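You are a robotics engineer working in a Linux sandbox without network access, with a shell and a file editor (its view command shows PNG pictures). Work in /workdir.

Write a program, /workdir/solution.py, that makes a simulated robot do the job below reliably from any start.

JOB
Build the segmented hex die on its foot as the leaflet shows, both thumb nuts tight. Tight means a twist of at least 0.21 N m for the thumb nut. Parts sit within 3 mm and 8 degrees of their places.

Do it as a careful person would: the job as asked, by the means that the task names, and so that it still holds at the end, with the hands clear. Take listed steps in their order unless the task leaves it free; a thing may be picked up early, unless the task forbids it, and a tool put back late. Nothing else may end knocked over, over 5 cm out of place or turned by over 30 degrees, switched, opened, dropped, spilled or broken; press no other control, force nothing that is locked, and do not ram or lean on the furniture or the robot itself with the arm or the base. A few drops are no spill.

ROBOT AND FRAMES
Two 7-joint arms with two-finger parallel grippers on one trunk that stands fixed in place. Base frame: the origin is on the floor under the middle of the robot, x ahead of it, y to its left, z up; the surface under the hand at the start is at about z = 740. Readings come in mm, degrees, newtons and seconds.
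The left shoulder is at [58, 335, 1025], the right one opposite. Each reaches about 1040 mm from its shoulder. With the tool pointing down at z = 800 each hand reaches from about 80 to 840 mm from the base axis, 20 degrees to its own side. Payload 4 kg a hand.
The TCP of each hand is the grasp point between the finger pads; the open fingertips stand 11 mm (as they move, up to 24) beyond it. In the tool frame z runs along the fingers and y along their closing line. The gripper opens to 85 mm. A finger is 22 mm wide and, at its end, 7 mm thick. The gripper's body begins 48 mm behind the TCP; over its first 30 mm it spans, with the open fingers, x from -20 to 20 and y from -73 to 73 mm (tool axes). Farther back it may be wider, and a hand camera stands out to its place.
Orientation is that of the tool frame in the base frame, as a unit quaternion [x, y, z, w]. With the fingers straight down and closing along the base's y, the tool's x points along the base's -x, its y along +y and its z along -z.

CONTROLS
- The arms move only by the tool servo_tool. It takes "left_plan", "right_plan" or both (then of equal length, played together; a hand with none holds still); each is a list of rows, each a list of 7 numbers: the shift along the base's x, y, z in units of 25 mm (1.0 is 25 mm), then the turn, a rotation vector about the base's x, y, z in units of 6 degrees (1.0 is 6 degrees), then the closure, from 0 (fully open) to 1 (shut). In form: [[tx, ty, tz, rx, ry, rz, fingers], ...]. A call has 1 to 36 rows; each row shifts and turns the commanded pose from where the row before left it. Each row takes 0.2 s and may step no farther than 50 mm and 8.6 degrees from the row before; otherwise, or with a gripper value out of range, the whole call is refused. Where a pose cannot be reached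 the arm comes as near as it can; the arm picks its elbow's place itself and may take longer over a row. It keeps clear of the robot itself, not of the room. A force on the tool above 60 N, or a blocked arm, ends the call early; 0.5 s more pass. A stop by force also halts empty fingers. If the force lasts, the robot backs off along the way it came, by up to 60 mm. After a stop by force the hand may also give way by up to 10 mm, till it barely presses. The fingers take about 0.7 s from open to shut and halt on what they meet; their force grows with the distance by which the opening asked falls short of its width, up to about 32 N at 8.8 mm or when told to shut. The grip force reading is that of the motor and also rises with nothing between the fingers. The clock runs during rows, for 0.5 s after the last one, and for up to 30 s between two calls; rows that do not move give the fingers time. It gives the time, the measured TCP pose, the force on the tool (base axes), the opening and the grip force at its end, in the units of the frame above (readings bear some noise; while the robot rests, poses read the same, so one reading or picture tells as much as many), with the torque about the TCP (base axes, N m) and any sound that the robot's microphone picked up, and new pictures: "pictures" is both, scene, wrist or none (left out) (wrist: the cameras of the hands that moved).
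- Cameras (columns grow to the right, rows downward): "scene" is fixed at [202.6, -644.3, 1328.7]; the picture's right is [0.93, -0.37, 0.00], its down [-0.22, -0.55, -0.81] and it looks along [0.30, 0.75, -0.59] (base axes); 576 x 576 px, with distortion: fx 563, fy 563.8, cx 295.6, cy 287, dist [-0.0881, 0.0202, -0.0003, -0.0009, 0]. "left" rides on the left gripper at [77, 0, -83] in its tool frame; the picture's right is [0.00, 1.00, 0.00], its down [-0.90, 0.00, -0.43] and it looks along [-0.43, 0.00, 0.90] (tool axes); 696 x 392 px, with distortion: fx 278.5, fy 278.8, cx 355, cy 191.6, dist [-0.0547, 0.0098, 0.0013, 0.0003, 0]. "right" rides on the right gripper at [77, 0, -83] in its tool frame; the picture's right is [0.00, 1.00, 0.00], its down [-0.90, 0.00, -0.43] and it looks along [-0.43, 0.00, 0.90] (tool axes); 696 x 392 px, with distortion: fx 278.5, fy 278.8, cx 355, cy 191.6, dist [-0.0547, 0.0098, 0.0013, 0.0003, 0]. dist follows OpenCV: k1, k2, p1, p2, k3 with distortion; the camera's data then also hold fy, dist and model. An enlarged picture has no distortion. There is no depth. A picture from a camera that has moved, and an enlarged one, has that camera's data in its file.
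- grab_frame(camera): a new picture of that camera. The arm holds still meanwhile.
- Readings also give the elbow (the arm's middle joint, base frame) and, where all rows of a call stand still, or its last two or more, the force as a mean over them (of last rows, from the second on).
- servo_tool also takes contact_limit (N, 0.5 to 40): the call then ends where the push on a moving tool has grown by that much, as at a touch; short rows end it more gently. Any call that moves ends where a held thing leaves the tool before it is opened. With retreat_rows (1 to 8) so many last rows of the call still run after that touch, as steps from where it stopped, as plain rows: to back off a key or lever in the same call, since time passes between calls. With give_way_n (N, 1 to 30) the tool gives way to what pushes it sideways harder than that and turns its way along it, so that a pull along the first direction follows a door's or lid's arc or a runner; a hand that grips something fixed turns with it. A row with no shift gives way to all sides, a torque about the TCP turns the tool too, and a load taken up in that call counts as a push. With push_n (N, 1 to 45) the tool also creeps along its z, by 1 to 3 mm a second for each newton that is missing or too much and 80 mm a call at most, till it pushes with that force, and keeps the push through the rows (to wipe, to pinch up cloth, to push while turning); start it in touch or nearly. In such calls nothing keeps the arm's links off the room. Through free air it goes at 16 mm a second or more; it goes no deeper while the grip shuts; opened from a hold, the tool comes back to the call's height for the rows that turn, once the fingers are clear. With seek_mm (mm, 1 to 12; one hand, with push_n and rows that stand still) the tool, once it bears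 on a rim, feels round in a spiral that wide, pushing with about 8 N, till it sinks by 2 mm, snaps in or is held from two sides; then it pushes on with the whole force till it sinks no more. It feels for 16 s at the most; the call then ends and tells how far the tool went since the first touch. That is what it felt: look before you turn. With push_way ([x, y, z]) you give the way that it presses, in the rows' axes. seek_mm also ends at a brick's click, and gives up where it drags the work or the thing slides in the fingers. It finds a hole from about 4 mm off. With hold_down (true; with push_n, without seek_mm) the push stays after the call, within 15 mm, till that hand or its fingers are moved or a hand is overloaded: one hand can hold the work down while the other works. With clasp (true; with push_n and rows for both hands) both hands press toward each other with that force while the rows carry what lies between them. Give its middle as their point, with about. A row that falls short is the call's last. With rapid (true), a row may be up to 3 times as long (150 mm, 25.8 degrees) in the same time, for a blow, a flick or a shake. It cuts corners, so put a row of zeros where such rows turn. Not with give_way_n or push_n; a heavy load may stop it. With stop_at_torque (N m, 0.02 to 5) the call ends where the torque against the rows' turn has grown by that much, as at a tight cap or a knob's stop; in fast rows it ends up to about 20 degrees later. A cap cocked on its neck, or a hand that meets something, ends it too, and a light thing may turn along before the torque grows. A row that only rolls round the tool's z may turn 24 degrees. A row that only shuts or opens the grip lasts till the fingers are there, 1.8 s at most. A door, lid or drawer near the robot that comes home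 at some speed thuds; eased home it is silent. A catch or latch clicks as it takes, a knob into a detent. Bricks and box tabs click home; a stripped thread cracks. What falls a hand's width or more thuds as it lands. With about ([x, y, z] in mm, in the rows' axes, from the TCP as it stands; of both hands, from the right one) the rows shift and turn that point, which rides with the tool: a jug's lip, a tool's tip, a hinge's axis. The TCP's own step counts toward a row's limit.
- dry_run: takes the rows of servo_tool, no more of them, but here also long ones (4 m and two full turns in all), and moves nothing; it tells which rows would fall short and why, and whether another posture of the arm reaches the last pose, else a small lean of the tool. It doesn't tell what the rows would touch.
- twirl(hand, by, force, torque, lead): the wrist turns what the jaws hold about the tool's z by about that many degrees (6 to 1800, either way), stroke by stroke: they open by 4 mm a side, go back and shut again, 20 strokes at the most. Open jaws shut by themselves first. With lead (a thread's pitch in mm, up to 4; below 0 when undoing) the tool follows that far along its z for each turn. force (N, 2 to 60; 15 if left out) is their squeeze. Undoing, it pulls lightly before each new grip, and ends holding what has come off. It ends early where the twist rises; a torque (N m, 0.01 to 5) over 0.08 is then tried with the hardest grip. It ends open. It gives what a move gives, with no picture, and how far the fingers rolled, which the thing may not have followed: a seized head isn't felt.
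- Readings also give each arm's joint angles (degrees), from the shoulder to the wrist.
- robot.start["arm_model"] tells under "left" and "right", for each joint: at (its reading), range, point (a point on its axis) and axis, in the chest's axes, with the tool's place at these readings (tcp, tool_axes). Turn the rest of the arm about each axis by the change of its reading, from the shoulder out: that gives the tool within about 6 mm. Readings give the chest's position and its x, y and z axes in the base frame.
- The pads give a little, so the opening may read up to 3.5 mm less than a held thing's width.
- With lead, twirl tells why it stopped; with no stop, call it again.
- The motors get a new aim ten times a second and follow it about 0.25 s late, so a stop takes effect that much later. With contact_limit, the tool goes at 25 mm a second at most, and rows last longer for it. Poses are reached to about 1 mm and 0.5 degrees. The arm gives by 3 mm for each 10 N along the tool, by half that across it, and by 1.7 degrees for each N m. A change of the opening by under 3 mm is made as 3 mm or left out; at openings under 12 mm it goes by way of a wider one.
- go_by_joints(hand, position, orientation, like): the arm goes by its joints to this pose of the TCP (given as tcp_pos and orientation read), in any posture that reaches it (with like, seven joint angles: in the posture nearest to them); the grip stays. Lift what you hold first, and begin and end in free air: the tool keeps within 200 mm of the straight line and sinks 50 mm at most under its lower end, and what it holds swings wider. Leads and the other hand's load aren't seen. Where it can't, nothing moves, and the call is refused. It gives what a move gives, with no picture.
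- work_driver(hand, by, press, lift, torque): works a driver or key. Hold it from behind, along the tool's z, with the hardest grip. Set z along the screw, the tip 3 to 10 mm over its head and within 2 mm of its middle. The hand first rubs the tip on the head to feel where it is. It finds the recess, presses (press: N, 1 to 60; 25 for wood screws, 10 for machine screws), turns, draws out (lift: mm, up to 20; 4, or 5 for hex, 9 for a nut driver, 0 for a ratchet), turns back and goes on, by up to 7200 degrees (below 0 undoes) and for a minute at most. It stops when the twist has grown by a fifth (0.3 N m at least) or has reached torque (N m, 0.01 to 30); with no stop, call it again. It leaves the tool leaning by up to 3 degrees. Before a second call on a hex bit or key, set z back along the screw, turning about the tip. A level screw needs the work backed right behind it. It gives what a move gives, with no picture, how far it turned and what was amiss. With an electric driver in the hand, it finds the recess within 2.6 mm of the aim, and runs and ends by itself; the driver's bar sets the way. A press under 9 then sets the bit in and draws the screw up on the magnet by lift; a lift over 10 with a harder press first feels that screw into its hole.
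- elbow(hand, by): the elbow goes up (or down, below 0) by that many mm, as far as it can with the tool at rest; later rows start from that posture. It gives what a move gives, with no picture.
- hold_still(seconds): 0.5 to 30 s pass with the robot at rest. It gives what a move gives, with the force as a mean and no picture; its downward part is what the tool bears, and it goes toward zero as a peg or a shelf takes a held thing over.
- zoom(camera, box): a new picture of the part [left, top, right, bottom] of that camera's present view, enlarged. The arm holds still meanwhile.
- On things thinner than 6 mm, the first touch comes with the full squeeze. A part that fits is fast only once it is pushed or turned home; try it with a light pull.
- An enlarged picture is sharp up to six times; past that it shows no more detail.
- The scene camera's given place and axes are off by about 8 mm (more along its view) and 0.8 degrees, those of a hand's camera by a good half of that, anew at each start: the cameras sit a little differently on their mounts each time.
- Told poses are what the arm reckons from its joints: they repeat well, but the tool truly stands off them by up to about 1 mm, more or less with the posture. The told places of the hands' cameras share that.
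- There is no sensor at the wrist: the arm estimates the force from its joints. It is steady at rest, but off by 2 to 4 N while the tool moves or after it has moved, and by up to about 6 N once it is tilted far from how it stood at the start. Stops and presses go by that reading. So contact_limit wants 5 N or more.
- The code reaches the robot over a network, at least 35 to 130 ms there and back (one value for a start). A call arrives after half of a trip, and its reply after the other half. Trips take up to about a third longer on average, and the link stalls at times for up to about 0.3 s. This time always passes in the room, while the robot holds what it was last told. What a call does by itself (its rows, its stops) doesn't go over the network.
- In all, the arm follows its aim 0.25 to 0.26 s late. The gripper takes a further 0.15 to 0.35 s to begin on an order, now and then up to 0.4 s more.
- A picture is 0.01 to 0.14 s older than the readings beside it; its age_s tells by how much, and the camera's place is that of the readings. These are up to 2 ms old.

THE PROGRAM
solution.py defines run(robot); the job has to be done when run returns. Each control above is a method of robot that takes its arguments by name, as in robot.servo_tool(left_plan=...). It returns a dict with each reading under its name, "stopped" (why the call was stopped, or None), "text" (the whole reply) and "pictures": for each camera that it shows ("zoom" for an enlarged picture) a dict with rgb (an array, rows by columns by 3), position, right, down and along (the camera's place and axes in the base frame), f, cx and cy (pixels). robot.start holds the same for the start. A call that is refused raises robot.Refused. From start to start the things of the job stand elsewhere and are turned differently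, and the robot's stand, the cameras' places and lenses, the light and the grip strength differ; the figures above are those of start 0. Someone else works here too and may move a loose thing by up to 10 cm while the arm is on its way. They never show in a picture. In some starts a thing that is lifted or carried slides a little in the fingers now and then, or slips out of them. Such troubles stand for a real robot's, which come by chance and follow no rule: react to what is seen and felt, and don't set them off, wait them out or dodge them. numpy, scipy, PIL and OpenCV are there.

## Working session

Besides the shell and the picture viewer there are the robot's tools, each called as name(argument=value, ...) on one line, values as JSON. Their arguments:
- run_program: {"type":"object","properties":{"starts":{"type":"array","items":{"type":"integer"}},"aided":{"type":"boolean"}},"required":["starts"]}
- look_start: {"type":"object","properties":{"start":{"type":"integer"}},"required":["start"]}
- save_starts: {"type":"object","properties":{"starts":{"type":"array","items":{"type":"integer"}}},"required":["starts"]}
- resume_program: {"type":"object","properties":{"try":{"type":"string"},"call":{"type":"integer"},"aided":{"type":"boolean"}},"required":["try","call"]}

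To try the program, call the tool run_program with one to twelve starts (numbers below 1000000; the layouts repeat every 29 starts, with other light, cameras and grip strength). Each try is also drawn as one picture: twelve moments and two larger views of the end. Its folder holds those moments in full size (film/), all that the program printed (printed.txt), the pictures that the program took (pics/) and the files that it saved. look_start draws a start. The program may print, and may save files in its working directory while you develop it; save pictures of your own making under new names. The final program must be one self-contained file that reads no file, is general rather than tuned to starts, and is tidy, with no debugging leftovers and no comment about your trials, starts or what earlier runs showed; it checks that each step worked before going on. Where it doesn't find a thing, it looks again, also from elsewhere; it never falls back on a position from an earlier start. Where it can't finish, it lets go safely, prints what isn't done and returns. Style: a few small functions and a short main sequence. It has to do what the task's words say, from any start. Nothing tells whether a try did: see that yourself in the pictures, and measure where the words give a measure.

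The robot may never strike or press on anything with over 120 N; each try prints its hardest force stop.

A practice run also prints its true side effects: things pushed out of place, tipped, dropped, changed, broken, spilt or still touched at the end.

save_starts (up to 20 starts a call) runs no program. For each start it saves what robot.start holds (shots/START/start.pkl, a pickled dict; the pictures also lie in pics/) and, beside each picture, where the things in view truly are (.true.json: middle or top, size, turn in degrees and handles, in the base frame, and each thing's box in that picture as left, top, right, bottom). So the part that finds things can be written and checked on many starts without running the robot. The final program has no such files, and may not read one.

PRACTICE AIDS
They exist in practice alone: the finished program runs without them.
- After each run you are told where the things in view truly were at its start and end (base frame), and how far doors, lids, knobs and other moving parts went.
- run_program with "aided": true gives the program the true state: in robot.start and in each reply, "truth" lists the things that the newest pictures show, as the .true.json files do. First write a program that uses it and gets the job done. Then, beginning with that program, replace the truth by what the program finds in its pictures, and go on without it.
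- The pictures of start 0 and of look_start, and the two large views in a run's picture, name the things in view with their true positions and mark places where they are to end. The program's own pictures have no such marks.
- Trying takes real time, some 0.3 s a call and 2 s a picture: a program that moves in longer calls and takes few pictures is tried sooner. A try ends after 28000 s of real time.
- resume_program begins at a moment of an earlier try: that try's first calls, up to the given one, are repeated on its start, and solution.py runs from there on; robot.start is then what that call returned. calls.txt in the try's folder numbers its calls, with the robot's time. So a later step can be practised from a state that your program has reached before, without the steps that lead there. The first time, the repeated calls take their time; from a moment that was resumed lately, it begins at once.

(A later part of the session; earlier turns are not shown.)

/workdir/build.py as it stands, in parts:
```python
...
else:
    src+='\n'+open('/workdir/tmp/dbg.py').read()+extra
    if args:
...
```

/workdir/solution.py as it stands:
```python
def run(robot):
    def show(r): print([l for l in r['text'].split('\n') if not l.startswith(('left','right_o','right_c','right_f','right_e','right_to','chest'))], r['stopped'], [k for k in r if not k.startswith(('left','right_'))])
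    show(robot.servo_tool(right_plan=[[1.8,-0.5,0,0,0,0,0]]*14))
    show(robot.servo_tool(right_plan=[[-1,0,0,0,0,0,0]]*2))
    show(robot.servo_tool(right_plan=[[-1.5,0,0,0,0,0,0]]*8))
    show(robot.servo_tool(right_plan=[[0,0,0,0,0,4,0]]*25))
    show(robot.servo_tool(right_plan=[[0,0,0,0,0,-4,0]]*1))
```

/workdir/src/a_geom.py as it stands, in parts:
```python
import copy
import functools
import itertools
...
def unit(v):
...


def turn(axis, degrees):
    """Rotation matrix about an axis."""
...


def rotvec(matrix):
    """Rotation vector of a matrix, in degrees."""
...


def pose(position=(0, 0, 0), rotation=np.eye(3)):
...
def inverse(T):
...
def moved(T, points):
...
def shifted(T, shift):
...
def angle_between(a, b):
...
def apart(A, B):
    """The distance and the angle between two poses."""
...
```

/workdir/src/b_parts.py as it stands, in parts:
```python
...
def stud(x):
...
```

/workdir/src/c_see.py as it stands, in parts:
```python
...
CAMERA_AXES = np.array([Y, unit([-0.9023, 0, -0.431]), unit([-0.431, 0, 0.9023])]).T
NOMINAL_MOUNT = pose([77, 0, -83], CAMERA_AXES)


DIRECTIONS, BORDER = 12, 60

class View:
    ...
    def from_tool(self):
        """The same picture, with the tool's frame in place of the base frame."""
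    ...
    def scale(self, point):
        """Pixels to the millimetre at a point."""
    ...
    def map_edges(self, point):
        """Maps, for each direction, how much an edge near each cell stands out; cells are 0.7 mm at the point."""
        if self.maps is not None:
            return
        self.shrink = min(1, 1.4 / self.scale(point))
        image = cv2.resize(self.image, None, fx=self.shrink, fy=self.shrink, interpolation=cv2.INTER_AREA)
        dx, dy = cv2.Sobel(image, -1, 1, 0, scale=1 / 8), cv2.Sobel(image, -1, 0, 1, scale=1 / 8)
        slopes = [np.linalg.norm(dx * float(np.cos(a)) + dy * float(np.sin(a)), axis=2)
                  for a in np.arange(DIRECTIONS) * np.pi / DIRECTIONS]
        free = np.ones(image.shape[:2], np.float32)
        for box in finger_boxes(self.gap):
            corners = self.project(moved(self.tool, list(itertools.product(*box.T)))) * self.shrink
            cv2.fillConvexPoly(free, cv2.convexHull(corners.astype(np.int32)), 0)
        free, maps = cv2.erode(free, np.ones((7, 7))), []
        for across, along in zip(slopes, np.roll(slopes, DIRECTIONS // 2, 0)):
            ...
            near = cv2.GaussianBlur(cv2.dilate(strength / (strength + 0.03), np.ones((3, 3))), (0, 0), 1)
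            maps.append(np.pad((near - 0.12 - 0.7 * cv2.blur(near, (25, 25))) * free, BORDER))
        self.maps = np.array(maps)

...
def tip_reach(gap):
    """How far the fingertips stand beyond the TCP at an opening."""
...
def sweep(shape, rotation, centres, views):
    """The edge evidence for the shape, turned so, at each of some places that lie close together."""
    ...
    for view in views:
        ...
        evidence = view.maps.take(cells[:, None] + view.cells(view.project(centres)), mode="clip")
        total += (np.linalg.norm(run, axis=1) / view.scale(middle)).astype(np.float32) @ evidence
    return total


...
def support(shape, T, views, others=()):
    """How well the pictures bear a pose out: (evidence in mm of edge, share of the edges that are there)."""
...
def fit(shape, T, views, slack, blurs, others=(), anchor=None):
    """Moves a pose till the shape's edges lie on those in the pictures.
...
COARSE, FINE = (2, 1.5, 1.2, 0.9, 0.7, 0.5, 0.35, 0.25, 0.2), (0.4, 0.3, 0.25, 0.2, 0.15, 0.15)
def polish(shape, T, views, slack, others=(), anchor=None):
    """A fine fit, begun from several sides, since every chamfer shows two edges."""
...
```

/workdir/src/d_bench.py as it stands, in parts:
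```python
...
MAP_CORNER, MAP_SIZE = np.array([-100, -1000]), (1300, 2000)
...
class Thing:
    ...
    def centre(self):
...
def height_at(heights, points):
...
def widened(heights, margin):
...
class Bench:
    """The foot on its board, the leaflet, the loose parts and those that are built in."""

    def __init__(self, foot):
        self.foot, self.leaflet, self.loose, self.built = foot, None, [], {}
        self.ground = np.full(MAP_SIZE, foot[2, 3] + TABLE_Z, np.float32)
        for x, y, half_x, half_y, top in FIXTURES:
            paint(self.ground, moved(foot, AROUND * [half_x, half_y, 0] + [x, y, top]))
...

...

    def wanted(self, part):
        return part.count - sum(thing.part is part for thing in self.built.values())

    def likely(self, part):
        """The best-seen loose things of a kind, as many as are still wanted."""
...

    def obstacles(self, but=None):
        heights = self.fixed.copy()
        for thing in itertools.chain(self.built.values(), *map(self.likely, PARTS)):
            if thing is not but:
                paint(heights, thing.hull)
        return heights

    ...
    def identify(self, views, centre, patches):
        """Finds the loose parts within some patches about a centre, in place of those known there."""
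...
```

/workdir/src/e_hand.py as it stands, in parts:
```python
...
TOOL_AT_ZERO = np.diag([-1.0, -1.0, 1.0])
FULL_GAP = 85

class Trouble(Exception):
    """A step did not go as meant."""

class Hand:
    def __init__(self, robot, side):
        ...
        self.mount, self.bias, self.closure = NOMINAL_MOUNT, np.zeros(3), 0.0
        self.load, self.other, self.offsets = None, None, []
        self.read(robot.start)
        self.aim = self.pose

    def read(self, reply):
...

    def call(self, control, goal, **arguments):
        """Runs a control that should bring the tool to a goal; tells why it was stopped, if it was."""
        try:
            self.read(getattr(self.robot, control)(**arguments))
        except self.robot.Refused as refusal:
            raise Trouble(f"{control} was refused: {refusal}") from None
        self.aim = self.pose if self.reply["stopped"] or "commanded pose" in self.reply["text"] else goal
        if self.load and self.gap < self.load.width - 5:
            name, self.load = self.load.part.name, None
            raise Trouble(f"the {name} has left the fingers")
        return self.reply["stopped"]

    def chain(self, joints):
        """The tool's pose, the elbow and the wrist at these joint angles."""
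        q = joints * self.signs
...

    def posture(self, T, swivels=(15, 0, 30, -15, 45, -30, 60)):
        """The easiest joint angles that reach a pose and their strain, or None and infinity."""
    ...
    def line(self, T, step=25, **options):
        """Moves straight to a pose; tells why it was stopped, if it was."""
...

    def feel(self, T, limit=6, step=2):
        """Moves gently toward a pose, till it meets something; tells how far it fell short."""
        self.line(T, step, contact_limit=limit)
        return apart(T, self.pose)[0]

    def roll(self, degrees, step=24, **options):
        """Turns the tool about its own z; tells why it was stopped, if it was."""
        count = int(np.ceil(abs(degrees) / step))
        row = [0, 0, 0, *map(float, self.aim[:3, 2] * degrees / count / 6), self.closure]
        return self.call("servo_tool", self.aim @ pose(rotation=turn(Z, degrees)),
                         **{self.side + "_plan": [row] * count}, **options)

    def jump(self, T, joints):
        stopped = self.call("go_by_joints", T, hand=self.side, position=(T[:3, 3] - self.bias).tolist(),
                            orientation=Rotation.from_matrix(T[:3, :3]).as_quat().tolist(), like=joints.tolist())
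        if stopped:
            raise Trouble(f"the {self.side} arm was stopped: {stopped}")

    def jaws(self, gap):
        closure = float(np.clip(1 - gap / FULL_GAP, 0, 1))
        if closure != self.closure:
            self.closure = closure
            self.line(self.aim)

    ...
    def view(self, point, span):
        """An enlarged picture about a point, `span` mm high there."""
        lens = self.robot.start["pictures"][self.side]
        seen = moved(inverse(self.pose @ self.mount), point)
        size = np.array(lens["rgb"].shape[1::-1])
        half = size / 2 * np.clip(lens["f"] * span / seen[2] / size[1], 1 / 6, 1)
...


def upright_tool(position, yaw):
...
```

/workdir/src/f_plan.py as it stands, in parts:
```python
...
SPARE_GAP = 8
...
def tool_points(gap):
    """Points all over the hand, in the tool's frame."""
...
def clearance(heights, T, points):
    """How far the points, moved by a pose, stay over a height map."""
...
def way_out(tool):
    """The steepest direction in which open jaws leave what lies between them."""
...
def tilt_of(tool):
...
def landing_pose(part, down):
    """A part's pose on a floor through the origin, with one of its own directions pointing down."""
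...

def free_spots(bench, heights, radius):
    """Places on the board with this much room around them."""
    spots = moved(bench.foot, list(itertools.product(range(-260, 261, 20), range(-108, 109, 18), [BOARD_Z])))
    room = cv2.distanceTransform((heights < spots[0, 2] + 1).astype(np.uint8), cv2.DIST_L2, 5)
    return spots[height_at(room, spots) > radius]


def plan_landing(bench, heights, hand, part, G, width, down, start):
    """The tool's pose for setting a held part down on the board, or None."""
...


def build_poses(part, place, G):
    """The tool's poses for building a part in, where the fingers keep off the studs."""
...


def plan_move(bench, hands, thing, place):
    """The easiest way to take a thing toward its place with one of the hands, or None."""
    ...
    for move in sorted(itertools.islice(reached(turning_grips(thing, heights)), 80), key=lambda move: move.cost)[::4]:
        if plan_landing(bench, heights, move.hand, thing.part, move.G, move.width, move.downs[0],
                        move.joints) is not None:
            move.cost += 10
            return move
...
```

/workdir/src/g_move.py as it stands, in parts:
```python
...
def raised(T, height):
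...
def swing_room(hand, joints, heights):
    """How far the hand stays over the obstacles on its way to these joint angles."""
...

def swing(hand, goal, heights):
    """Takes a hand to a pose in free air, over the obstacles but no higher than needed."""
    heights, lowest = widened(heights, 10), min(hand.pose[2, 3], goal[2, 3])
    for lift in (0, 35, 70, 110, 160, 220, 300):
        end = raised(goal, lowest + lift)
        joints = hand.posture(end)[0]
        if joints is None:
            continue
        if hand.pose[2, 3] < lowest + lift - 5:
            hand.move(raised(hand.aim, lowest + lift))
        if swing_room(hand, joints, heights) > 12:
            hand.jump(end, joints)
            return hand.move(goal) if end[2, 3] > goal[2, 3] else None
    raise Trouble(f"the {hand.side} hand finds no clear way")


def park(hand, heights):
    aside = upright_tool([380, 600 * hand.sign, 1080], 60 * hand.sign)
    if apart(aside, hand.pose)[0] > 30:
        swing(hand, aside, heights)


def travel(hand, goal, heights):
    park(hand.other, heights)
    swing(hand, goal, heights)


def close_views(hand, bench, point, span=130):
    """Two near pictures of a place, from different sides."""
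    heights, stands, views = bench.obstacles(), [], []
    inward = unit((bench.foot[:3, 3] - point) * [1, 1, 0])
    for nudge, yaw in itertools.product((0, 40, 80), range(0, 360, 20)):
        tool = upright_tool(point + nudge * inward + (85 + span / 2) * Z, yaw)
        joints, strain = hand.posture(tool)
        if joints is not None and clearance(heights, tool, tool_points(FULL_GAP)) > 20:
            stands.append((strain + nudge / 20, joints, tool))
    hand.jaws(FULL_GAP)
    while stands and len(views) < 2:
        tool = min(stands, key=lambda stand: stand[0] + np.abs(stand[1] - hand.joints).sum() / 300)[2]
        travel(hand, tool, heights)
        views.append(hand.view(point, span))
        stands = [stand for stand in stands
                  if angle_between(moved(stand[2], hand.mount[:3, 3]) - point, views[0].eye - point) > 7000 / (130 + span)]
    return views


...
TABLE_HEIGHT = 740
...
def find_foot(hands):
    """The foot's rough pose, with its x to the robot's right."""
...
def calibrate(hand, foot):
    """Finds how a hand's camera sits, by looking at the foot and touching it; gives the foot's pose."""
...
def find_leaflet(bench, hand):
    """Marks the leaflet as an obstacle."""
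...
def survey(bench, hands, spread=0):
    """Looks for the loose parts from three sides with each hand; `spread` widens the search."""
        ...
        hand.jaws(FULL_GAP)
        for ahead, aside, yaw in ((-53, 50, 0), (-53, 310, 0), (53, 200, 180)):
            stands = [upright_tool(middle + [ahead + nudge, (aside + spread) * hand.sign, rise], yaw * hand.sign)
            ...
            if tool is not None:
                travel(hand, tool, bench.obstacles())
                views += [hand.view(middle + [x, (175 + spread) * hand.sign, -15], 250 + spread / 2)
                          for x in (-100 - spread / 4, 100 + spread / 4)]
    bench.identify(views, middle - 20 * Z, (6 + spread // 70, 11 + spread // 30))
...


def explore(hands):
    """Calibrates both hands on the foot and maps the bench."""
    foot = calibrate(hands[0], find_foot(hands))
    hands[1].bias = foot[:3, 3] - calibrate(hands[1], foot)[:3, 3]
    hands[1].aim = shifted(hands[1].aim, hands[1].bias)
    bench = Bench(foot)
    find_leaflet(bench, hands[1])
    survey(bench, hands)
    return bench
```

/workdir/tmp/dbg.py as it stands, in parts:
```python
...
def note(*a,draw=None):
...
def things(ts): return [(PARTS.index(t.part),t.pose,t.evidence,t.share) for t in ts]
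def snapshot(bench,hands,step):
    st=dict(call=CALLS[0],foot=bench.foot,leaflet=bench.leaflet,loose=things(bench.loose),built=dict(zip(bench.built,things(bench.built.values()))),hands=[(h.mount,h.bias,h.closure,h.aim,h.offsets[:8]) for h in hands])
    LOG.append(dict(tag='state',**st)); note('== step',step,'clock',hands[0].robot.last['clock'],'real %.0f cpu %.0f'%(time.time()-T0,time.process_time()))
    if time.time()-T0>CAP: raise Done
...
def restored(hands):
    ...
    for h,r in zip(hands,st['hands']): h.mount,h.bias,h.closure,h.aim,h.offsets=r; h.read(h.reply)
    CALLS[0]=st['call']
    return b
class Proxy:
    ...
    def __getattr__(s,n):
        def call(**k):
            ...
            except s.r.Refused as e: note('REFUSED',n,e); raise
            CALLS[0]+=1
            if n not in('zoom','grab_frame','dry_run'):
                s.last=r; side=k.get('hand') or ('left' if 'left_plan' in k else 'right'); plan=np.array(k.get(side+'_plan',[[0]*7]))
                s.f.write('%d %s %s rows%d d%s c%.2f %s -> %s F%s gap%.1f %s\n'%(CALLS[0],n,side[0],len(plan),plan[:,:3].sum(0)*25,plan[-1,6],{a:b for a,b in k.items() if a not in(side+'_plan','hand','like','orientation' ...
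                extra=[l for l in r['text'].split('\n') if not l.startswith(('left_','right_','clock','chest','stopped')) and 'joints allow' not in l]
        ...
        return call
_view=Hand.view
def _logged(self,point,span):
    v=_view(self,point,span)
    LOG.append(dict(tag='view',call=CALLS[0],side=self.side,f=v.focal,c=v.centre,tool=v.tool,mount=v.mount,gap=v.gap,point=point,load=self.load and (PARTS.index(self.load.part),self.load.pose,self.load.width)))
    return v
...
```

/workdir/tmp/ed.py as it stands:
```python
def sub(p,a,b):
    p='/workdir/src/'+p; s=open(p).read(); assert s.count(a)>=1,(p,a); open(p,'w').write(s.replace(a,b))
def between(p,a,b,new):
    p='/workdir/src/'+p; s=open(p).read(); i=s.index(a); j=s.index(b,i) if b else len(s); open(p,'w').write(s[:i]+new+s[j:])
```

```bash
cd /workdir && cp -r src tmp/src_ctx3 && python - <<'E'
exec(open('tmp/ed.py').read())
# ---- seeing: compact maps
sub('c_see.py','''            maps.append(np.pad((near - 0.12 - 0.7 * cv2.blur(near, (25, 25))) * free, BORDER))
''','''            salience = (near - 0.12 - 0.7 * cv2.blur(near, (25, 25))) * free
            maps.append(np.pad(np.rint(salience * 127).astype(np.int8), BORDER))
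''')
sub('c_see.py','''        total += (np.linalg.norm(run, axis=1) / view.scale(middle)).astype(np.float32) @ evidence
''','''        lengths = np.linalg.norm(run, axis=1) / view.scale(middle)
        total += lengths.astype(np.float32) @ evidence.astype(np.float32) / 127
''')
sub('c_see.py','''CAMERA_AXES)


DIRECTIONS''','''CAMERA_AXES)
DIRECTIONS''')
# ---- hand
sub('e_hand.py','''        self.load, self.other, self.offsets = None, None, []
''','''        self.lens, self.load, self.other, self.offsets = robot.start["pictures"][side], None, None, []
''')
between('e_hand.py','    def call(self','    def chain(','''    def call(self, control, goal, **arguments):
        """Runs a control that should bring the tool to a goal; tells why it was stopped, if it was."""
        try:
            self.read(getattr(self.robot, control)(**arguments))
        except self.robot.Refused as refusal:
            return f"refused, {refusal}"
        stopped = self.reply["stopped"] or ("out of reach" if "out of reach" in self.reply["text"] else None)
        self.aim = self.pose if stopped else goal
        if self.load and self.gap < EMPTY_GAP:
            name, self.load = self.load.part.name, None
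            raise Trouble(f"the {name} has left the fingers")
        return stopped

''')
sub('e_hand.py','FULL_GAP = 85','FULL_GAP, EMPTY_GAP = 85, 4')
between('e_hand.py','    def feel(self','    def jaws(','''    def feel(self, T, limit=6, step=2):
        """Moves gently toward a pose, till it meets something; tells how far it fell short."""
        way = unit(T[:3, 3] - self.aim[:3, 3])
        if "row's line" in (self.line(T, step, contact_limit=limit) or ""):
            self.aim = shifted(T, way * (way @ (self.pose[:3, 3] - T[:3, 3])))
        return apart(T, self.pose)[0]

    def roll(self, degrees, sink=0, **options):
        """Turns the tool about its own z and moves along it; tells why it was stopped, if it was."""
        count, axis = int(np.ceil(abs(degrees) / 24)), self.aim[:3, 2]
        row = [*map(float, axis * sink / count / 25), *map(float, axis * degrees / count / 6), self.closure]
        return self.call("servo_tool", self.aim @ pose(sink * Z, turn(Z, degrees)),
                         **{self.side + "_plan": [row] * count}, **options)

    def jump(self, T, joints):
        """Goes to a pose by the joints; tells whether the arm found a way."""
        stopped = self.call("go_by_joints", T, hand=self.side, position=(T[:3, 3] - self.bias).tolist(),
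                            orientation=Rotation.from_matrix(T[:3, :3]).as_quat().tolist(), like=joints.tolist())
        if stopped and not stopped.startswith("refused"):
            raise Trouble(f"the {self.side} arm was stopped: {stopped}")
        return not stopped

''')
sub('e_hand.py','''        lens = self.robot.start["pictures"][self.side]
        seen = moved(inverse(self.pose @ self.mount), point)
''','''        lens, seen = self.lens, moved(inverse(self.pose @ self.mount), point)
''')
# ---- moving
between('g_move.py','def swing(hand','def close_views','''def swing(hand, goal, heights):
    """Takes a hand to a pose in free air, over the obstacles but no higher than needed; tells whether it could."""
    heights, lowest = widened(heights, 10), min(hand.pose[2, 3], goal[2, 3])
    for lift in (0, 35, 70, 110, 160, 220, 300):
        end = raised(goal, lowest + lift)
        joints = hand.posture(end)[0]
        if joints is None:
            continue
        if hand.pose[2, 3] < lowest + lift - 5:
            hand.line(raised(hand.aim, lowest + lift))
        if swing_room(hand, joints, heights) > 12 and hand.jump(end, joints):
            if end[2, 3] > goal[2, 3]:
                hand.move(goal)
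            return True
    return False


def go(hand, goal, heights):
    """Swings a hand to a pose, if need be by way of an easy one."""
    easy = upright_tool([430, 230 * hand.sign, 1060], 20 * hand.sign)
    if not (swing(hand, goal, heights) or swing(hand, easy, heights) and swing(hand, goal, heights)):
        raise Trouble(f"the {hand.side} hand finds no clear way")


def park(hand, heights):
    aside = upright_tool([380, 600 * hand.sign, 1080], 60 * hand.sign)
    if apart(aside, hand.pose)[0] > 30:
        go(hand, aside, heights)


def travel(hand, goal, heights):
    park(hand.other, heights)
    go(hand, goal, heights)


''')
sub('g_move.py','''    hand.jaws(FULL_GAP)
    while stands''','''    while stands''')
sub('g_move.py','''        travel(hand, tool, heights)
        views.append(hand.view(point, span))
''','''        travel(hand, tool, heights)
        hand.jaws(FULL_GAP)
        views.append(hand.view(point, span))
''')
sub('g_move.py','''        hand.jaws(FULL_GAP)
        for ahead''','''        for ahead''')
sub('g_move.py','''                travel(hand, tool, bench.obstacles())
''','''                travel(hand, tool, bench.obstacles())
                hand.jaws(FULL_GAP)
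''')
sub('g_move.py','''        travel(hand, tool, heights)
        view = hand.view(foot''','''        travel(hand, tool, heights)
        hand.jaws(FULL_GAP)
        view = hand.view(foot''')
between('g_move.py','def explore(hands)',None,'''def explore(hands):
    """Calibrates both hands on the foot and maps the bench; gives None if that fails again and again."""
    for _ in range(3):
        try:
            foot = calibrate(hands[0], find_foot(hands))
            offset = foot[:3, 3] - calibrate(hands[1], foot)[:3, 3]
            hands[1].bias, hands[1].aim = hands[1].bias + offset, shifted(hands[1].aim, offset)
            bench = Bench(foot)
            find_leaflet(bench, hands[1])
            survey(bench, hands)
            return bench
        except Trouble as trouble:
            print(f"Looking again: {trouble}.")
    return None
''')
# ---- planning
between('f_plan.py','def plan_landing(','def build_poses','''def plan_landing(bench, heights, hand, part, G, down, start, fall=4):
    """The tool's pose for setting a held part down on the board, from `fall` over it at the most, or None."""
    landed, options = landing_pose(part, down) @ G, []
    points = tool_points(round(np.ptp(moved(inverse(G), part.hull)[:, 1])) + SPARE_GAP)
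    short = max(0, 1.5 - moved(landed, points)[:, 2].min())
    if short > fall:
        return None
    spots = free_spots(bench, heights, part.shape.radius + 22)
    for spot in spots[np.argsort(np.linalg.norm(spots - hand.chain(start)[0][:3, 3], axis=1))]:
        for yaw in range(0, 360, 30):
            tool = pose(spot + short * Z, turn(Z, yaw)) @ landed
            if clearance(heights, tool, points) > 1:
                joints, strain = hand.posture(tool)
                if joints is not None and hand.posture(shifted(tool, [0, 0, 70]))[0] is not None:
                    options.append((strain + np.abs(joints - start).sum() / 200, len(options), tool))
        if len(options) > 60:
            break
    return min(options)[2] if options else None


''')
sub('f_plan.py','''        if plan_landing(bench, heights, move.hand, thing.part, move.G, move.width, move.downs[0],
                        move.joints) is not None:
''','''        if plan_landing(bench, heights, move.hand, thing.part, move.G, move.downs[0], move.joints) is not None:
''')
sub('f_plan.py','''def free_spots(bench, heights, radius):
    """Places on the board with this much room around them."""
    spots = moved(bench.foot, list(itertools.product(range(-260, 261, 20), range(-108, 109, 18), [BOARD_Z])))
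    room = cv2.distanceTransform((heights < spots[0, 2] + 1).astype(np.uint8), cv2.DIST_L2, 5)
    return spots[height_at(room, spots) > radius]
''','''def room_over(heights, level):
    """A map of the distance to the nearest thing that is higher than a level."""
    return cv2.distanceTransform((heights < level).astype(np.uint8), cv2.DIST_L2, 5)


def free_spots(bench, heights, radius):
    """Places on the board with this much room around them."""
    spots = moved(bench.foot, list(itertools.product(range(-260, 261, 20), range(-108, 109, 18), [BOARD_Z])))
    return spots[height_at(room_over(heights, spots[0, 2] + 1), spots) > radius]
''')
# ---- bench
sub('d_bench.py','''        self.foot, self.leaflet, self.loose, self.built = foot, None, [], {}
''','''        self.foot, self.leaflet, self.loose, self.built = foot, None, [], {}
        self.astray, self.tightened = None, set()
''')
sub('d_bench.py','''    """The foot on its board, the leaflet, the loose parts and those that are built in."""''','''    """The foot on its board, the leaflet, the loose parts, those built in, and one that has not quite got there."""''')
sub('d_bench.py','''        for thing in itertools.chain(self.built.values(), *map(self.likely, PARTS)):
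            if thing is not but:
''','''        for thing in itertools.chain(self.built.values(), [self.astray], *map(self.likely, PARTS)):
            if thing and thing is not but:
''')
sub('d_bench.py','''    def wanted(self, part):''','''    def place(self, step):
        return self.foot @ PLACES[step][1]

    def steps_left(self):
        return [step for step in range(len(PLACES)) if step not in self.built]

    def wanted(self, part):''')
E
cat > src/h_job.py <<'E'


# ---------------------------------------------------------------- handling the parts

IN_HAND = np.array([3, 0.4, 3, 1, 5, 1.5])


def poses_in_hand(load, gap):
    """Poses that a held part may have come to, by rolling about its axis and tipping about the fingertips."""
    tips = tip_reach(gap) * Z
    for roll in [0] if load.part.round else range(-48, 49, 6):
        rolled = load.pose @ pose(rotation=turn(Z, roll))
        across = moved(rolled, load.part.shape.points)[:, 1]
        if roll == 0 or load.part is P_SEGMENT and -1 < np.ptp(across) - gap < 1.3:
            rolled = shifted(rolled, -tips - Y * (across.max() + across.min()) / 2)
            yield from (pose(tips, turn(Y, pitch)) @ rolled for pitch in range(-30, 31, 3))


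def measure_load(hand):
    """Finds how the held part sits between the fingers, and how well that is seen; gives the picture."""
    load, shape = hand.load, hand.load.part.shape
    picture = hand.view(moved(hand.pose, load.centre + 12 * Z), max(100, 2.2 * shape.radius))
    view, trials, fits = picture.from_tool(), [], []
    view.map_edges(load.centre)
    slides = np.array(list(itertools.product(np.arange(-9, 9.1), [0], np.arange(-6, 15.1, 1.5))))
    for T in poses_in_hand(load, hand.gap):
        scores = sweep(shape, T[:3, :3], T[:3, 3] + slides, [view])
        trials.append((-scores.max(), len(trials), shifted(T, slides[scores.argmax()])))
    for bonus, start in [(1.15, load.pose)] + [(1, trial[2]) for trial in sorted(trials)[:3]]:
        rough = fit(shape, start, [view], IN_HAND, COARSE[3:])
        T, (evidence, share) = polish(shape, rough, [view], IN_HAND, anchor=start)
        fits.append((evidence * bonus, share, T))
    _, load.share, T = max(fits, key=lambda result: result[0])
    note("load", load.share, T[:3, 3] - load.centre, rotvec(T[:3, :3] @ load.pose[:3, :3].T), [f[0] for f in fits], draw=(view, shape, T))  #D
    if load.share > 0.33:
        load.pose = T
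    return picture


def take(bench, thing, move):
    """Picks a thing up, after a last look at it."""
    hand, part, tool = move.hand, thing.part, move.T @ move.G
    out = way_out(tool)
    travel(hand, shifted(tool, 45 * out), bench.obstacles())
    bench.forget(thing)
    hand.jaws(move.width + SPARE_GAP)
    view, hiders = hand.view(thing.centre, max(100, 2.5 * part.shape.radius)), bench.hiders()
    seen = fit(part.shape, thing.pose, [view], np.array([1.5, 1.5, 0.3, 0.5, 0.5, 1]), COARSE[2:], hiders)
    note("last look", support(part.shape, seen, [view], hiders), seen[:3, 3] - thing.centre, draw=(view, part.shape, seen))  #D
    if support(part.shape, seen, [view], hiders)[1] < 0.35:
        raise Trouble(f"the {part.name} is no longer where it was")
    tool = shifted(tool, (seen[:3, 3] - thing.centre) * [1, 1, 0])
    hand.move(shifted(tool, 30 * out))
    if hand.feel(tool, 10, 4) > 2.5:
        raise Trouble(f"the fingers met something on their way to the {part.name}")
    if move.floor:
        hand.feel(shifted(hand.aim, -5 * Z))
    hand.jaws(0)
    note("gripped", hand.gap, move.width, hand.pose[:3, 3] - tool[:3, 3], tilt_of(tool), hand.reply[hand.side + "_finger_force"])  #D
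    if not -4.5 < hand.gap - move.width < 2:
        raise Trouble(f"the fingers shut to {hand.gap:.0f} mm on the {part.name}")
    hand.load = Thing(part, shifted(inverse(move.G), (tool[:3, 3] - hand.pose[:3, 3]) @ tool[:3, :3] * [1, 0, 1]))
    hand.move(shifted(hand.aim, 45 * out), 8)
    measure_load(hand)


def let_go(hand, spare=6):
    """Opens the fingers by a little and draws them off the thing between them."""
    hand.load = None
    hand.jaws(hand.gap + spare if hand.gap > EMPTY_GAP else 0)
    hand.line(shifted(hand.aim, 50 * way_out(hand.aim)), 10)


def set_down(bench, hand, downs):
    """Puts the held part on a free place of the board: with one of these sides down or, failing that, as it hangs."""
    load, heights = hand.load, bench.obstacles()
    for down, fall in [(down, 4) for down in downs] + [(load.pose[2, :3], 30)]:
        tool = plan_landing(bench, widened(heights, 2), hand, load.part, inverse(load.pose), down, hand.joints, fall)
        if tool is not None:
            break
    else:
        raise Trouble(f"there is no way to set the {load.part.name} down")
    landed = tool @ load.pose
    travel(hand, shifted(tool, 22 * Z), heights)
    measure_load(hand)
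    if apart(landed, tool @ load.pose)[1] > 3:
        raise Trouble(f"the {load.part.name} has turned in the fingers")
    hand.feel(shifted(tool, -8 * Z), 6, 3)
    note("landed", hand.pose[:3, 3] - tool[:3, 3], landed[:3, 3], tilt_of(tool), down)  #D
    bench.loose.append(Thing(load.part, hand.pose @ load.pose, 100, 1))
    let_go(hand, SPARE_GAP + 2)


def easiest(hand, tools):
    """Of some poses of the tool, the one that the arm takes most easily."""
    def effort(tool):
        joints, strain = hand.posture(tool)
        return strain if joints is None else strain + np.abs(joints - hand.joints).sum() / 300

    tool = min(tools, key=effort, default=None)
    if tool is None or effort(tool) == np.inf:
        raise Trouble(f"the {hand.side} hand cannot get there")
    return tool


def shove(bench, hand, thing):
    """Presses on a thing that no grip can take: home if it is on the die, else to draw it into the open."""
    heights, hull = bench.obstacles(but=thing), thing.hull
    room = room_over(heights, hull[:, 2].min() + 4)
    way = max((turn(Z, yaw) @ X for yaw in range(0, 360, 20)), key=lambda way: (
        np.minimum(height_at(room, thing.centre + np.outer([15, 30], way)), 45).sum()
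        + 10 * way @ unit(bench.foot[:3, 3] - thing.centre)))
    top = min(hull[hull[:, 2] > hull[:, 2].max() - 1.5], key=lambda point: np.linalg.norm(point - thing.centre - 5 * way))
    tools = [upright_tool(top + tip_reach(0) * Z, yaw) for yaw in range(0, 360, 30)]
    tool = easiest(hand, [tool for tool in tools if clearance(heights, shifted(tool, Z), tool_points(0)) > 0])
    hand.jaws(0)
    travel(hand, shifted(tool, 30 * Z), bench.obstacles())
    hand.feel(shifted(tool, -8 * Z), 8, 3)
    if thing is not bench.astray:
        hand.move(shifted(hand.aim, -4 * Z))
        hand.feel(shifted(hand.aim, 30 * way), 20)
    note("shoved", thing.part.name, thing.centre, way, hand.pose[:3, 3] - tool[:3, 3])  #D
    bench.forget(thing)
    raise Trouble(f"the {thing.part.name} had to be pushed")


# ---------------------------------------------------------------- building

def line_up(bench, hand, place, over):
    """Holds the part exactly at an offset from its place, by sight; gives the place in the base frame."""
    foot, load = bench.foot, hand.load
    for _ in range(3):
        before, view = load.pose, measure_load(hand)
        if load.share < 0.33:
            raise Trouble(f"the {load.part.name} sits badly in the fingers")
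        hiders = [(load.part.shape, hand.pose @ load.pose)] + bench.hiders()[1:]
        foot = fit(FOOT, foot, [view], np.array([0.7, 0.7, 0.05, 0.02, 0.02, 0.1]), COARSE[4:], hiders, bench.foot)
        note("foot", foot[:3, 3] - bench.foot[:3, 3], apart(foot, bench.foot)[1], support(FOOT, foot, [view], hiders), draw=(view, FOOT, foot))  #D
        hand.move(shifted(foot @ place, over) @ inverse(load.pose))
        if max(apart(before, load.pose)) < 2:
            break
    return foot @ place


def lower_into(bench, hand, step):
    """Brings the held part over its place and lowers it as far as the fingers can go; gives its seat."""
    part = hand.load.part
    tool = easiest(hand, build_poses(part, bench.place(step), inverse(hand.load.pose)))
    place = inverse(bench.foot) @ tool @ hand.load.pose
    aside = 3 * tool[:3, :3] @ hand.load.pose[:3, 0] * (part is P_SEGMENT)
    over = aside + (part.entry + 7 + part.half - place[2, 3]) * Z
    travel(hand, shifted(tool, over), bench.obstacles())
    for _ in range(3):
        seat = line_up(bench, hand, place, over)
        tool = seat @ inverse(hand.load.pose)
        if part is not P_SEGMENT or (hand.feel(shifted(tool, aside + 10 * Z), 8, 4) < 2
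                                     and hand.feel(shifted(tool, 10 * Z), 8, 1) < 2):
            hand.feel(shifted(tool, -3 * Z), 7, 1 if part is P_SEGMENT else 2)
        note("lowered", part.name, hand.pose[:3, 3] - tool[:3, 3], "tips", hand.pose[2, 3] - tip_reach(hand.gap) - bench.foot[2, 3])  #D
        if hand.pose[2, 3] - tool[2, 3] < part.fall + 1.5:
            return seat
        hand.move(raised(hand.aim, tool[2, 3] + over[2]), 6)
    raise Trouble(f"the {part.name} does not go into its place")


def drop_in(hand, seat):
    """Lets a segment slide the last bit between its neighbours; the fingers shut over it once it has."""
    width, hand.load = hand.gap, None
    for nudge in (-0.6, 1.2, -0.6):
        hand.jaws(width + 3.2)
        hand.move(raised(hand.aim, seat[2, 3] + P_SEGMENT.half + 0.7 + tip_reach(width)))
        hand.jaws(0)
        note("dropped in", hand.gap)  #D
        if hand.gap < EMPTY_GAP:
            return
        hand.move(shifted(hand.aim, nudge * seat[:3, 0]))


def build_in(bench, hand, step):
    """Puts the held part into its place; a nut is run down its stud."""
    part, seat = hand.load.part, lower_into(bench, hand, step)
    rise = (hand.pose @ hand.load.pose)[2, 3] - seat[2, 3]
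    if part is P_NUT:
        run_down(hand, seat[:3, 3], rise)
    elif part is P_SEGMENT and rise > 2:
        drop_in(hand, seat)
    let_go(hand, 3.2 if part is P_SEGMENT else 6)


NUT_WIDTH, NUT_TWIST = 27.4, 0.21
STROKE, STROKE_LEAD = 288, 1.0


def over_nut(centre, yaw):
    return upright_tool(centre + (P_NUT.tips[0] + tip_reach(NUT_WIDTH)) * Z, yaw)


def stroke(hand, centre, sink=0, **options):
    """Takes a new hold of a nut and turns it on by one stroke; tells why that was stopped, if it was."""
    hand.load = None
    hand.jaws(NUT_WIDTH + SPARE_GAP)
    tool = over_nut(centre, np.degrees(np.arctan2(-hand.aim[1, 0], -hand.aim[0, 0])))
    if max(apart(tool, hand.aim)) > 0.2:
        hand.move(tool)
    for _ in range(2):
        if hand.joints[6] * hand.sign > -100:
            hand.roll(-140 - hand.joints[6] * hand.sign)
    hand.jaws(0)
    if abs(hand.gap - NUT_WIDTH) > 3:
        raise Trouble("the thumb nut is not between the fingers")
    stopped = hand.roll(STROKE, sink, **options)
    note("stroke", hand.pose[:3, 3] - tool[:3, 3], hand.joints[6], hand.reply[hand.side + "_torque"][2], (stopped or "")[:60])  #D
    return stopped


def run_down(hand, seat, rise):
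    """Turns a nut down its stud, from this high over its seat."""
    for count in range(round(rise / STROKE_LEAD)):
        stroke(hand, seat + (rise - count * STROKE_LEAD) * Z, STROKE_LEAD)


def tighten(hand, seat):
    """Turns a seated nut on while the fingers slip over its knurl, till the wrist has felt the twist asked for."""
    for _ in range(3):
        stroke(hand, seat)
    if not any("torque" in (stroke(hand, seat, stop_at_torque=NUT_TWIST) or "") for _ in range(4)):
        raise Trouble("the thumb nut does not get tight")


def turn_on(bench, hand, step):
    """Goes on with a nut that is on its stud."""
    nut, seat = bench.astray.centre, bench.place(step)[:3, 3]
    tool = easiest(hand, [over_nut(nut, yaw) for yaw in range(0, 360, 30)])
    hand.jaws(NUT_WIDTH + SPARE_GAP)
    travel(hand, shifted(tool, 35 * Z), bench.obstacles())
    if hand.feel(tool, 10, 4) > 2.5:
        raise Trouble("the fingers met something on their way to the thumb nut")
    bench.tightened.discard(step)
    if nut[2] - seat[2] > 1.2:
        run_down(hand, np.r_[nut[:2], seat[2]], nut[2] - seat[2])
    else:
        tighten(hand, np.r_[nut[:2], seat[2]])
        bench.tightened.add(step)
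    let_go(hand)


def sighting(bench, views, step, rises):
    """The best fit of a step's part near its place, begun at these heights over it."""
    part, hiders = PLACES[step][0], bench.hiders(but=bench.built.get(step))
    fits = [fit(part.shape, shifted(bench.place(step), rise * Z), views, np.array([2, 2, 2, 4, 4, 4.0]), COARSE, hiders)
            for rise in rises]
    return max((Thing(part, T, *support(part.shape, T, views, hiders)) for T in fits), key=lambda thing: thing.evidence)


def sits_right(bench, thing, step):
    place = bench.place(step)
    distance, angle = apart(thing.pose, place)
    if thing.part.round:
        angle = angle_between(thing.pose[:3, 2], Z)
    if thing.part is P_NUT and (step not in bench.tightened or thing.centre[2] - place[2, 3] > 1.6):
        return False
    return thing.share > 0.38 and distance < 2.5 and angle < 7


def inspect(bench, hand, step):
    """Looks whether the part of a step, and those like it before it, sit in their places."""
    part = PLACES[step][0]
    views = close_views(hand, bench, bench.place(step)[:3, 3])
    bench.astray = None
    for k in [step] + [k for k in bench.built if PLACES[k][0] is P_SEGMENT is part and k != step]:
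        thing = sighting(bench, views, k, [0])
        if not sits_right(bench, thing, k):
            thing = sighting(bench, views, k, range(-2, part.entry + 12 - round(PLACES[k][1][2, 3] - part.half), 2))
        note("sits" if sits_right(bench, thing, k) else "SITS NOT", k, part.name, thing.share, thing.centre - bench.place(k)[:3, 3], apart(thing.pose, bench.place(k))[1], **(dict(draw=(views[-1], part.shape, thing.pose)) if k == step else {}))  #D
        if sits_right(bench, thing, k):
            bench.built[k] = Thing(part, bench.place(k))
            continue
        bench.built.pop(k, None)
        if thing.share > 0.48 and not bench.astray:
            bench.astray = thing


# ---------------------------------------------------------------- the job

def at_work(hands):
    return min(hands, key=lambda hand: abs(hand.pose[1, 3]))


def look_around(bench, hand, point):
    point = np.r_[point[:2], bench.foot[2, 3] - 15]
    found = bench.identify(close_views(hand, bench, point, 240), point, (3, 3))
    note("around", point, [(t.part.name[-3:], t.share, np.round(t.centre).astype(int)) for t in found])  #D


def bother(bench, thing, hand):
    """Ranks things: those in the way on the foot come first, then the upright, well seen and near ones."""
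    on_foot = height_at(bench.ground, thing.centre) > bench.foot[2, 3] - 1
    return np.linalg.norm(thing.centre - hand.pose[:3, 3]) / 1000 - abs(thing.pose[2, 2]) - thing.share - 3 * on_foot


def nearer_hand(hands, point):
    hand = at_work(hands)
    return hand if point[1] * hand.sign > -60 else hand.other


def candidates(bench, hands, part):
    """The loose things of a kind, one after the other, each just seen from near by."""
    passed = []
    for _ in range(12):
        things = [thing for thing in bench.likely(part)
                  if all(np.linalg.norm(thing.centre - other) > 10 for other in passed)]
        if not things:
            return
        point = min(things, key=lambda thing: bother(bench, thing, at_work(hands))).centre
        hand = nearer_hand(hands, point)
        found = bench.identify(close_views(hand, bench, point), point, (1, 1))
        found = [thing for thing in found if thing.part is part and np.linalg.norm(thing.centre - point) < 35]
        passed += [point] + [thing.centre for thing in found]
        if not found:
            note("gone", part.name, point)  #D
            look_around(bench, hand, point)
        yield from found


def choose(bench, hands, step):
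    """A thing for a step and the way to take it, which is None if there is none."""
    part, spreads = PLACES[step][0], (None, 0, 100)
    for spread in spreads:
        if spread is not None:
            survey(bench, hands, spread)
        blocked = []
        for thing in [bench.astray] if bench.astray else candidates(bench, hands, part):
            hand = nearer_hand(hands, thing.centre)
            move = plan_move(bench, [hand, hand.other], thing, bench.place(step))
            note("close", thing.part.name, thing.share, thing.centre, -thing.pose[2, :3], move and (move.hand.side, move.cost, move.downs, move.floor))  #D
            if move:
                return thing, move
            blocked.append(thing)
        if blocked:
            return max(blocked, key=lambda thing: thing.evidence), None
    raise Lost(f"no {part.name} is to be seen")


def on_stud(bench, step):
    nut = bench.astray
    return (nut and nut.part is P_NUT and angle_between(nut.pose[:3, 2], Z) < 12
            and np.linalg.norm((nut.centre - bench.place(step)[:3, 3])[:2]) < 3.5
            and nut.centre[2] - bench.place(step)[2, 3] < P_NUT.fall + 3)


def advance(bench, hands, step):
    """Moves one part: into its place or, if it lies badly for that, into a better pose."""
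    if on_stud(bench, step):
        turn_on(bench, at_work(hands), step)
        return inspect(bench, at_work(hands), step)
    thing, move = choose(bench, hands, step)
    if not move:
        return shove(bench, nearer_hand(hands, thing.centre), thing)
    take(bench, thing, move)
    if move.downs:
        return set_down(bench, move.hand, move.downs)
    build_in(bench, move.hand, step)
    inspect(bench, move.hand, step)
    if step not in bench.built and not bench.astray:
        raise Trouble(f"the {thing.part.name} has not stayed in its place")


def recover(bench, hands, step):
    """Empties the hands and looks afresh at the place where the trouble was."""
    hand = at_work(hands)
    point = moved(hand.pose, 25 * Z)
    if hand.load:
        measure_load(hand)
        return set_down(bench, hand, [-Z, Z] if hand.load.part.flips else [-Z])
    if point[2] < bench.foot[2, 3] + STUD_TOP + 5:
        let_go(hand)
    if np.linalg.norm((point - bench.foot[:3, 3])[:2]) < 130:
        inspect(bench, hand, step)
    if step not in bench.built and not bench.astray:
        look_around(bench, hand, point)


def assemble(bench, hands):
    """Works through the leaflet's steps, till all are done or one has been tried too often."""
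    tries, action = collections.Counter(), advance
    while bench.steps_left() and tries[bench.steps_left()[0]] < 24:
        step = bench.steps_left()[0]
        step = snapshot(bench, hands, step, action)  #D
        tries[step] += 1
        try:
            action(bench, hands, step)
            action = advance
        except Trouble as trouble:
            print(f"Trying again: {trouble}.")
            note("TROUBLE", trouble)  #D
            tries[step] += 10 * isinstance(trouble, Lost)
            action = recover


def finish(bench, hands):
    """Puts down what is still held, takes the hands away and tells what is not done."""
    heights = bench.obstacles() if bench else np.full(MAP_SIZE, TABLE_HEIGHT + 270, np.float32)
    for hand in sorted(hands, key=lambda hand: abs(hand.pose[1, 3])):
        with contextlib.suppress(Trouble):
            if hand.load:
                set_down(bench, hand, [-Z])
        with contextlib.suppress(Trouble):
            if hand.load:
                hand.feel(shifted(hand.aim, (TABLE_HEIGHT - hand.pose[2, 3]) * Z), 6, 10)
            if hand.pose[2, 3] < TABLE_HEIGHT + 150:
                let_go(hand)
            park(hand, heights)
    left = [PLACES[step][0].name for step in (bench.steps_left() if bench else range(len(PLACES)))]
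    print("Not done: " + ", ".join(left) + "." if left else "The die is built and both thumb nuts are tight.")


def run(robot):
    hands = [Hand(robot, "right"), Hand(robot, "left")]
    hands[0].other, hands[1].other = hands[::-1]
    bench = restored(hands) or explore(hands)  #D
    if bench:
        assemble(bench, hands)
    finish(bench, hands)
E
python - <<'E'
exec(open('/workdir/tmp/ed.py').read())
sub('a_geom.py','import copy\n','import collections\nimport contextlib\nimport copy\n')
sub('e_hand.py','''class Hand:''','''class Lost(Trouble):
    """A part is nowhere to be found."""


class Hand:''')
sub('d_bench.py','''    def obstacles(self''','''    def forget(self, thing):
        self.loose = [other for other in self.loose if other is not thing]
        self.astray = None if thing is self.astray else self.astray

    def obstacles(self''')
s=open('/workdir/tmp/dbg.py').read()
s=s.replace("def snapshot(bench,hands,step):","def snapshot(bench,hands,step,action):")
s=s.replace("leaflet=bench.leaflet,","leaflet=bench.leaflet,astray=things([bench.astray] if bench.astray else []),tightened=set(bench.tightened),action=action.__name__,loads=[things([h.load] if h.load else []) for h in hands],")
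s=s.replace("note('== step',step,","note('== step',step,action.__name__,")
s=s.replace("    CALLS[0]=st['call']\n","""    for k,*r in st.get('astray',[]): b.astray=Thing(PARTS[k],*r)
    for h,l in zip(hands,st.get('loads',[])):
        for k,*r in l: h.load=Thing(PARTS[k],*r)
    b.tightened=st.get('tightened',set()); CALLS[0]=st['call']+2
""")
s=s.replace(",self.load.pose,self.load.width)",",self.load.pose,self.gap)")
s=s.replace("_view=Hand.view","_view=Hand.view")
s=s.replace("""            CALLS[0]+=1
""","""            CALLS[0]+=1
            if 'heard' in r.get('text',''): note('HEARD',[l for l in r['text'].split('\\n') if 'heard' in l])
""")
open('/workdir/tmp/dbg.py','w').write(s)
E
python build.py && python - <<'E'
import subprocess
print(subprocess.run('python -m pyflakes solution.py',shell=True,capture_output=True,text=True,cwd='/workdir'))
E
```

```text
1716 lines
CompletedProcess(args='python -m pyflakes solution.py', returncode=1, stdout='', stderr='
python3.13: No module named pyflakes\n')
```

```bash
cd /workdir && ls && ls src tmp runs 2>/dev/null | head -100 && wc -l src/*.py && cat build.py
```

```text
build.py
pics
runs
shots
solution.py
src
start0
tmp
runs:
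002_start0
003_start0
004_start0
005_start0
006_start0
006_start10
006_start13
006_start2
007_start0
007_start1
007_start12
007_start17
007_start4
007_start5
007_start6
007_start8
008_start11
008_start13
009_start0
009_start1
009_start11
009_start12
009_start13
009_start17
009_start4
009_start5
009_start6
009_start8
010_start11
011_start11
012_start11
013_start11
014_start11
015_start11
016_start11
017_start11
018_start11

src:
a_geom.py
b_parts.py
bb_parts.py
c_see.py
d_bench.py
e_hand.py
f_plan.py
g_move.py
h_job.py

tmp:
a.png
a0.png
a6.png
b.png
ba0.py
base0.py
bench0.pkl
bench1.pkl
bench12.pkl
bench17.pkl
bench4.pkl
bench5.pkl
bench6.pkl
bench8.pkl
c.png
collect.py
dbg.py
ed.py
ik0.py
kin0.py
leaf.png
lib.py
m0.npy
m0.png
m1.npy
m10.png
meas.py
meas2.py
models0.py
mounts.pkl
noise.py
o17.txt
o8.txt
src_ctx3
t1.py
t10.py
t11.py
t2.py
t3.py
t4.py
t5.py
t6.py
t7.py
t8.py
t9.py
x1.py
x2.py
x3.py
x4.py
  178 src/a_geom.py
   50 src/b_parts.py
   61 src/bb_parts.py
  205 src/c_see.py
  193 src/d_bench.py
  147 src/e_hand.py
  205 src/f_plan.py
  189 src/g_move.py
  423 src/h_job.py
 1651 total
"""build.py [final] | [RUN CALL] [+extra.py]: concatenates the sources into solution.py"""
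import sys,glob,pickle,base64,re
args=sys.argv[1:]; src=''.join(open(f).read() for f in sorted(glob.glob('/workdir/src/*.py')))
extra=''.join(open(a[1:]).read() for a in args if a[0]=='+'); args=[a for a in args if a[0]!='+']
if args==['final']:
    src=src.replace('restored(hands) or explore(hands)  #D','explore(hands)')
    src=''.join(l for l in src.splitlines(True) if not l.rstrip().endswith('#D'))
else:
    src+='\n'+open('/workdir/tmp/dbg.py').read()+extra
    if args:
        st=[e for e in pickle.load(open(f'/workdir/runs/{args[0]}/log.pkl','rb')) if e['tag']=='state' and e['call']==int(args[1])][0]
        src+='STATE=%r\n'%base64.b64encode(pickle.dumps(st))
open('/workdir/solution.py','w').write(src); compile(src,'solution.py','exec'); print(len(src.splitlines()),'lines')
```

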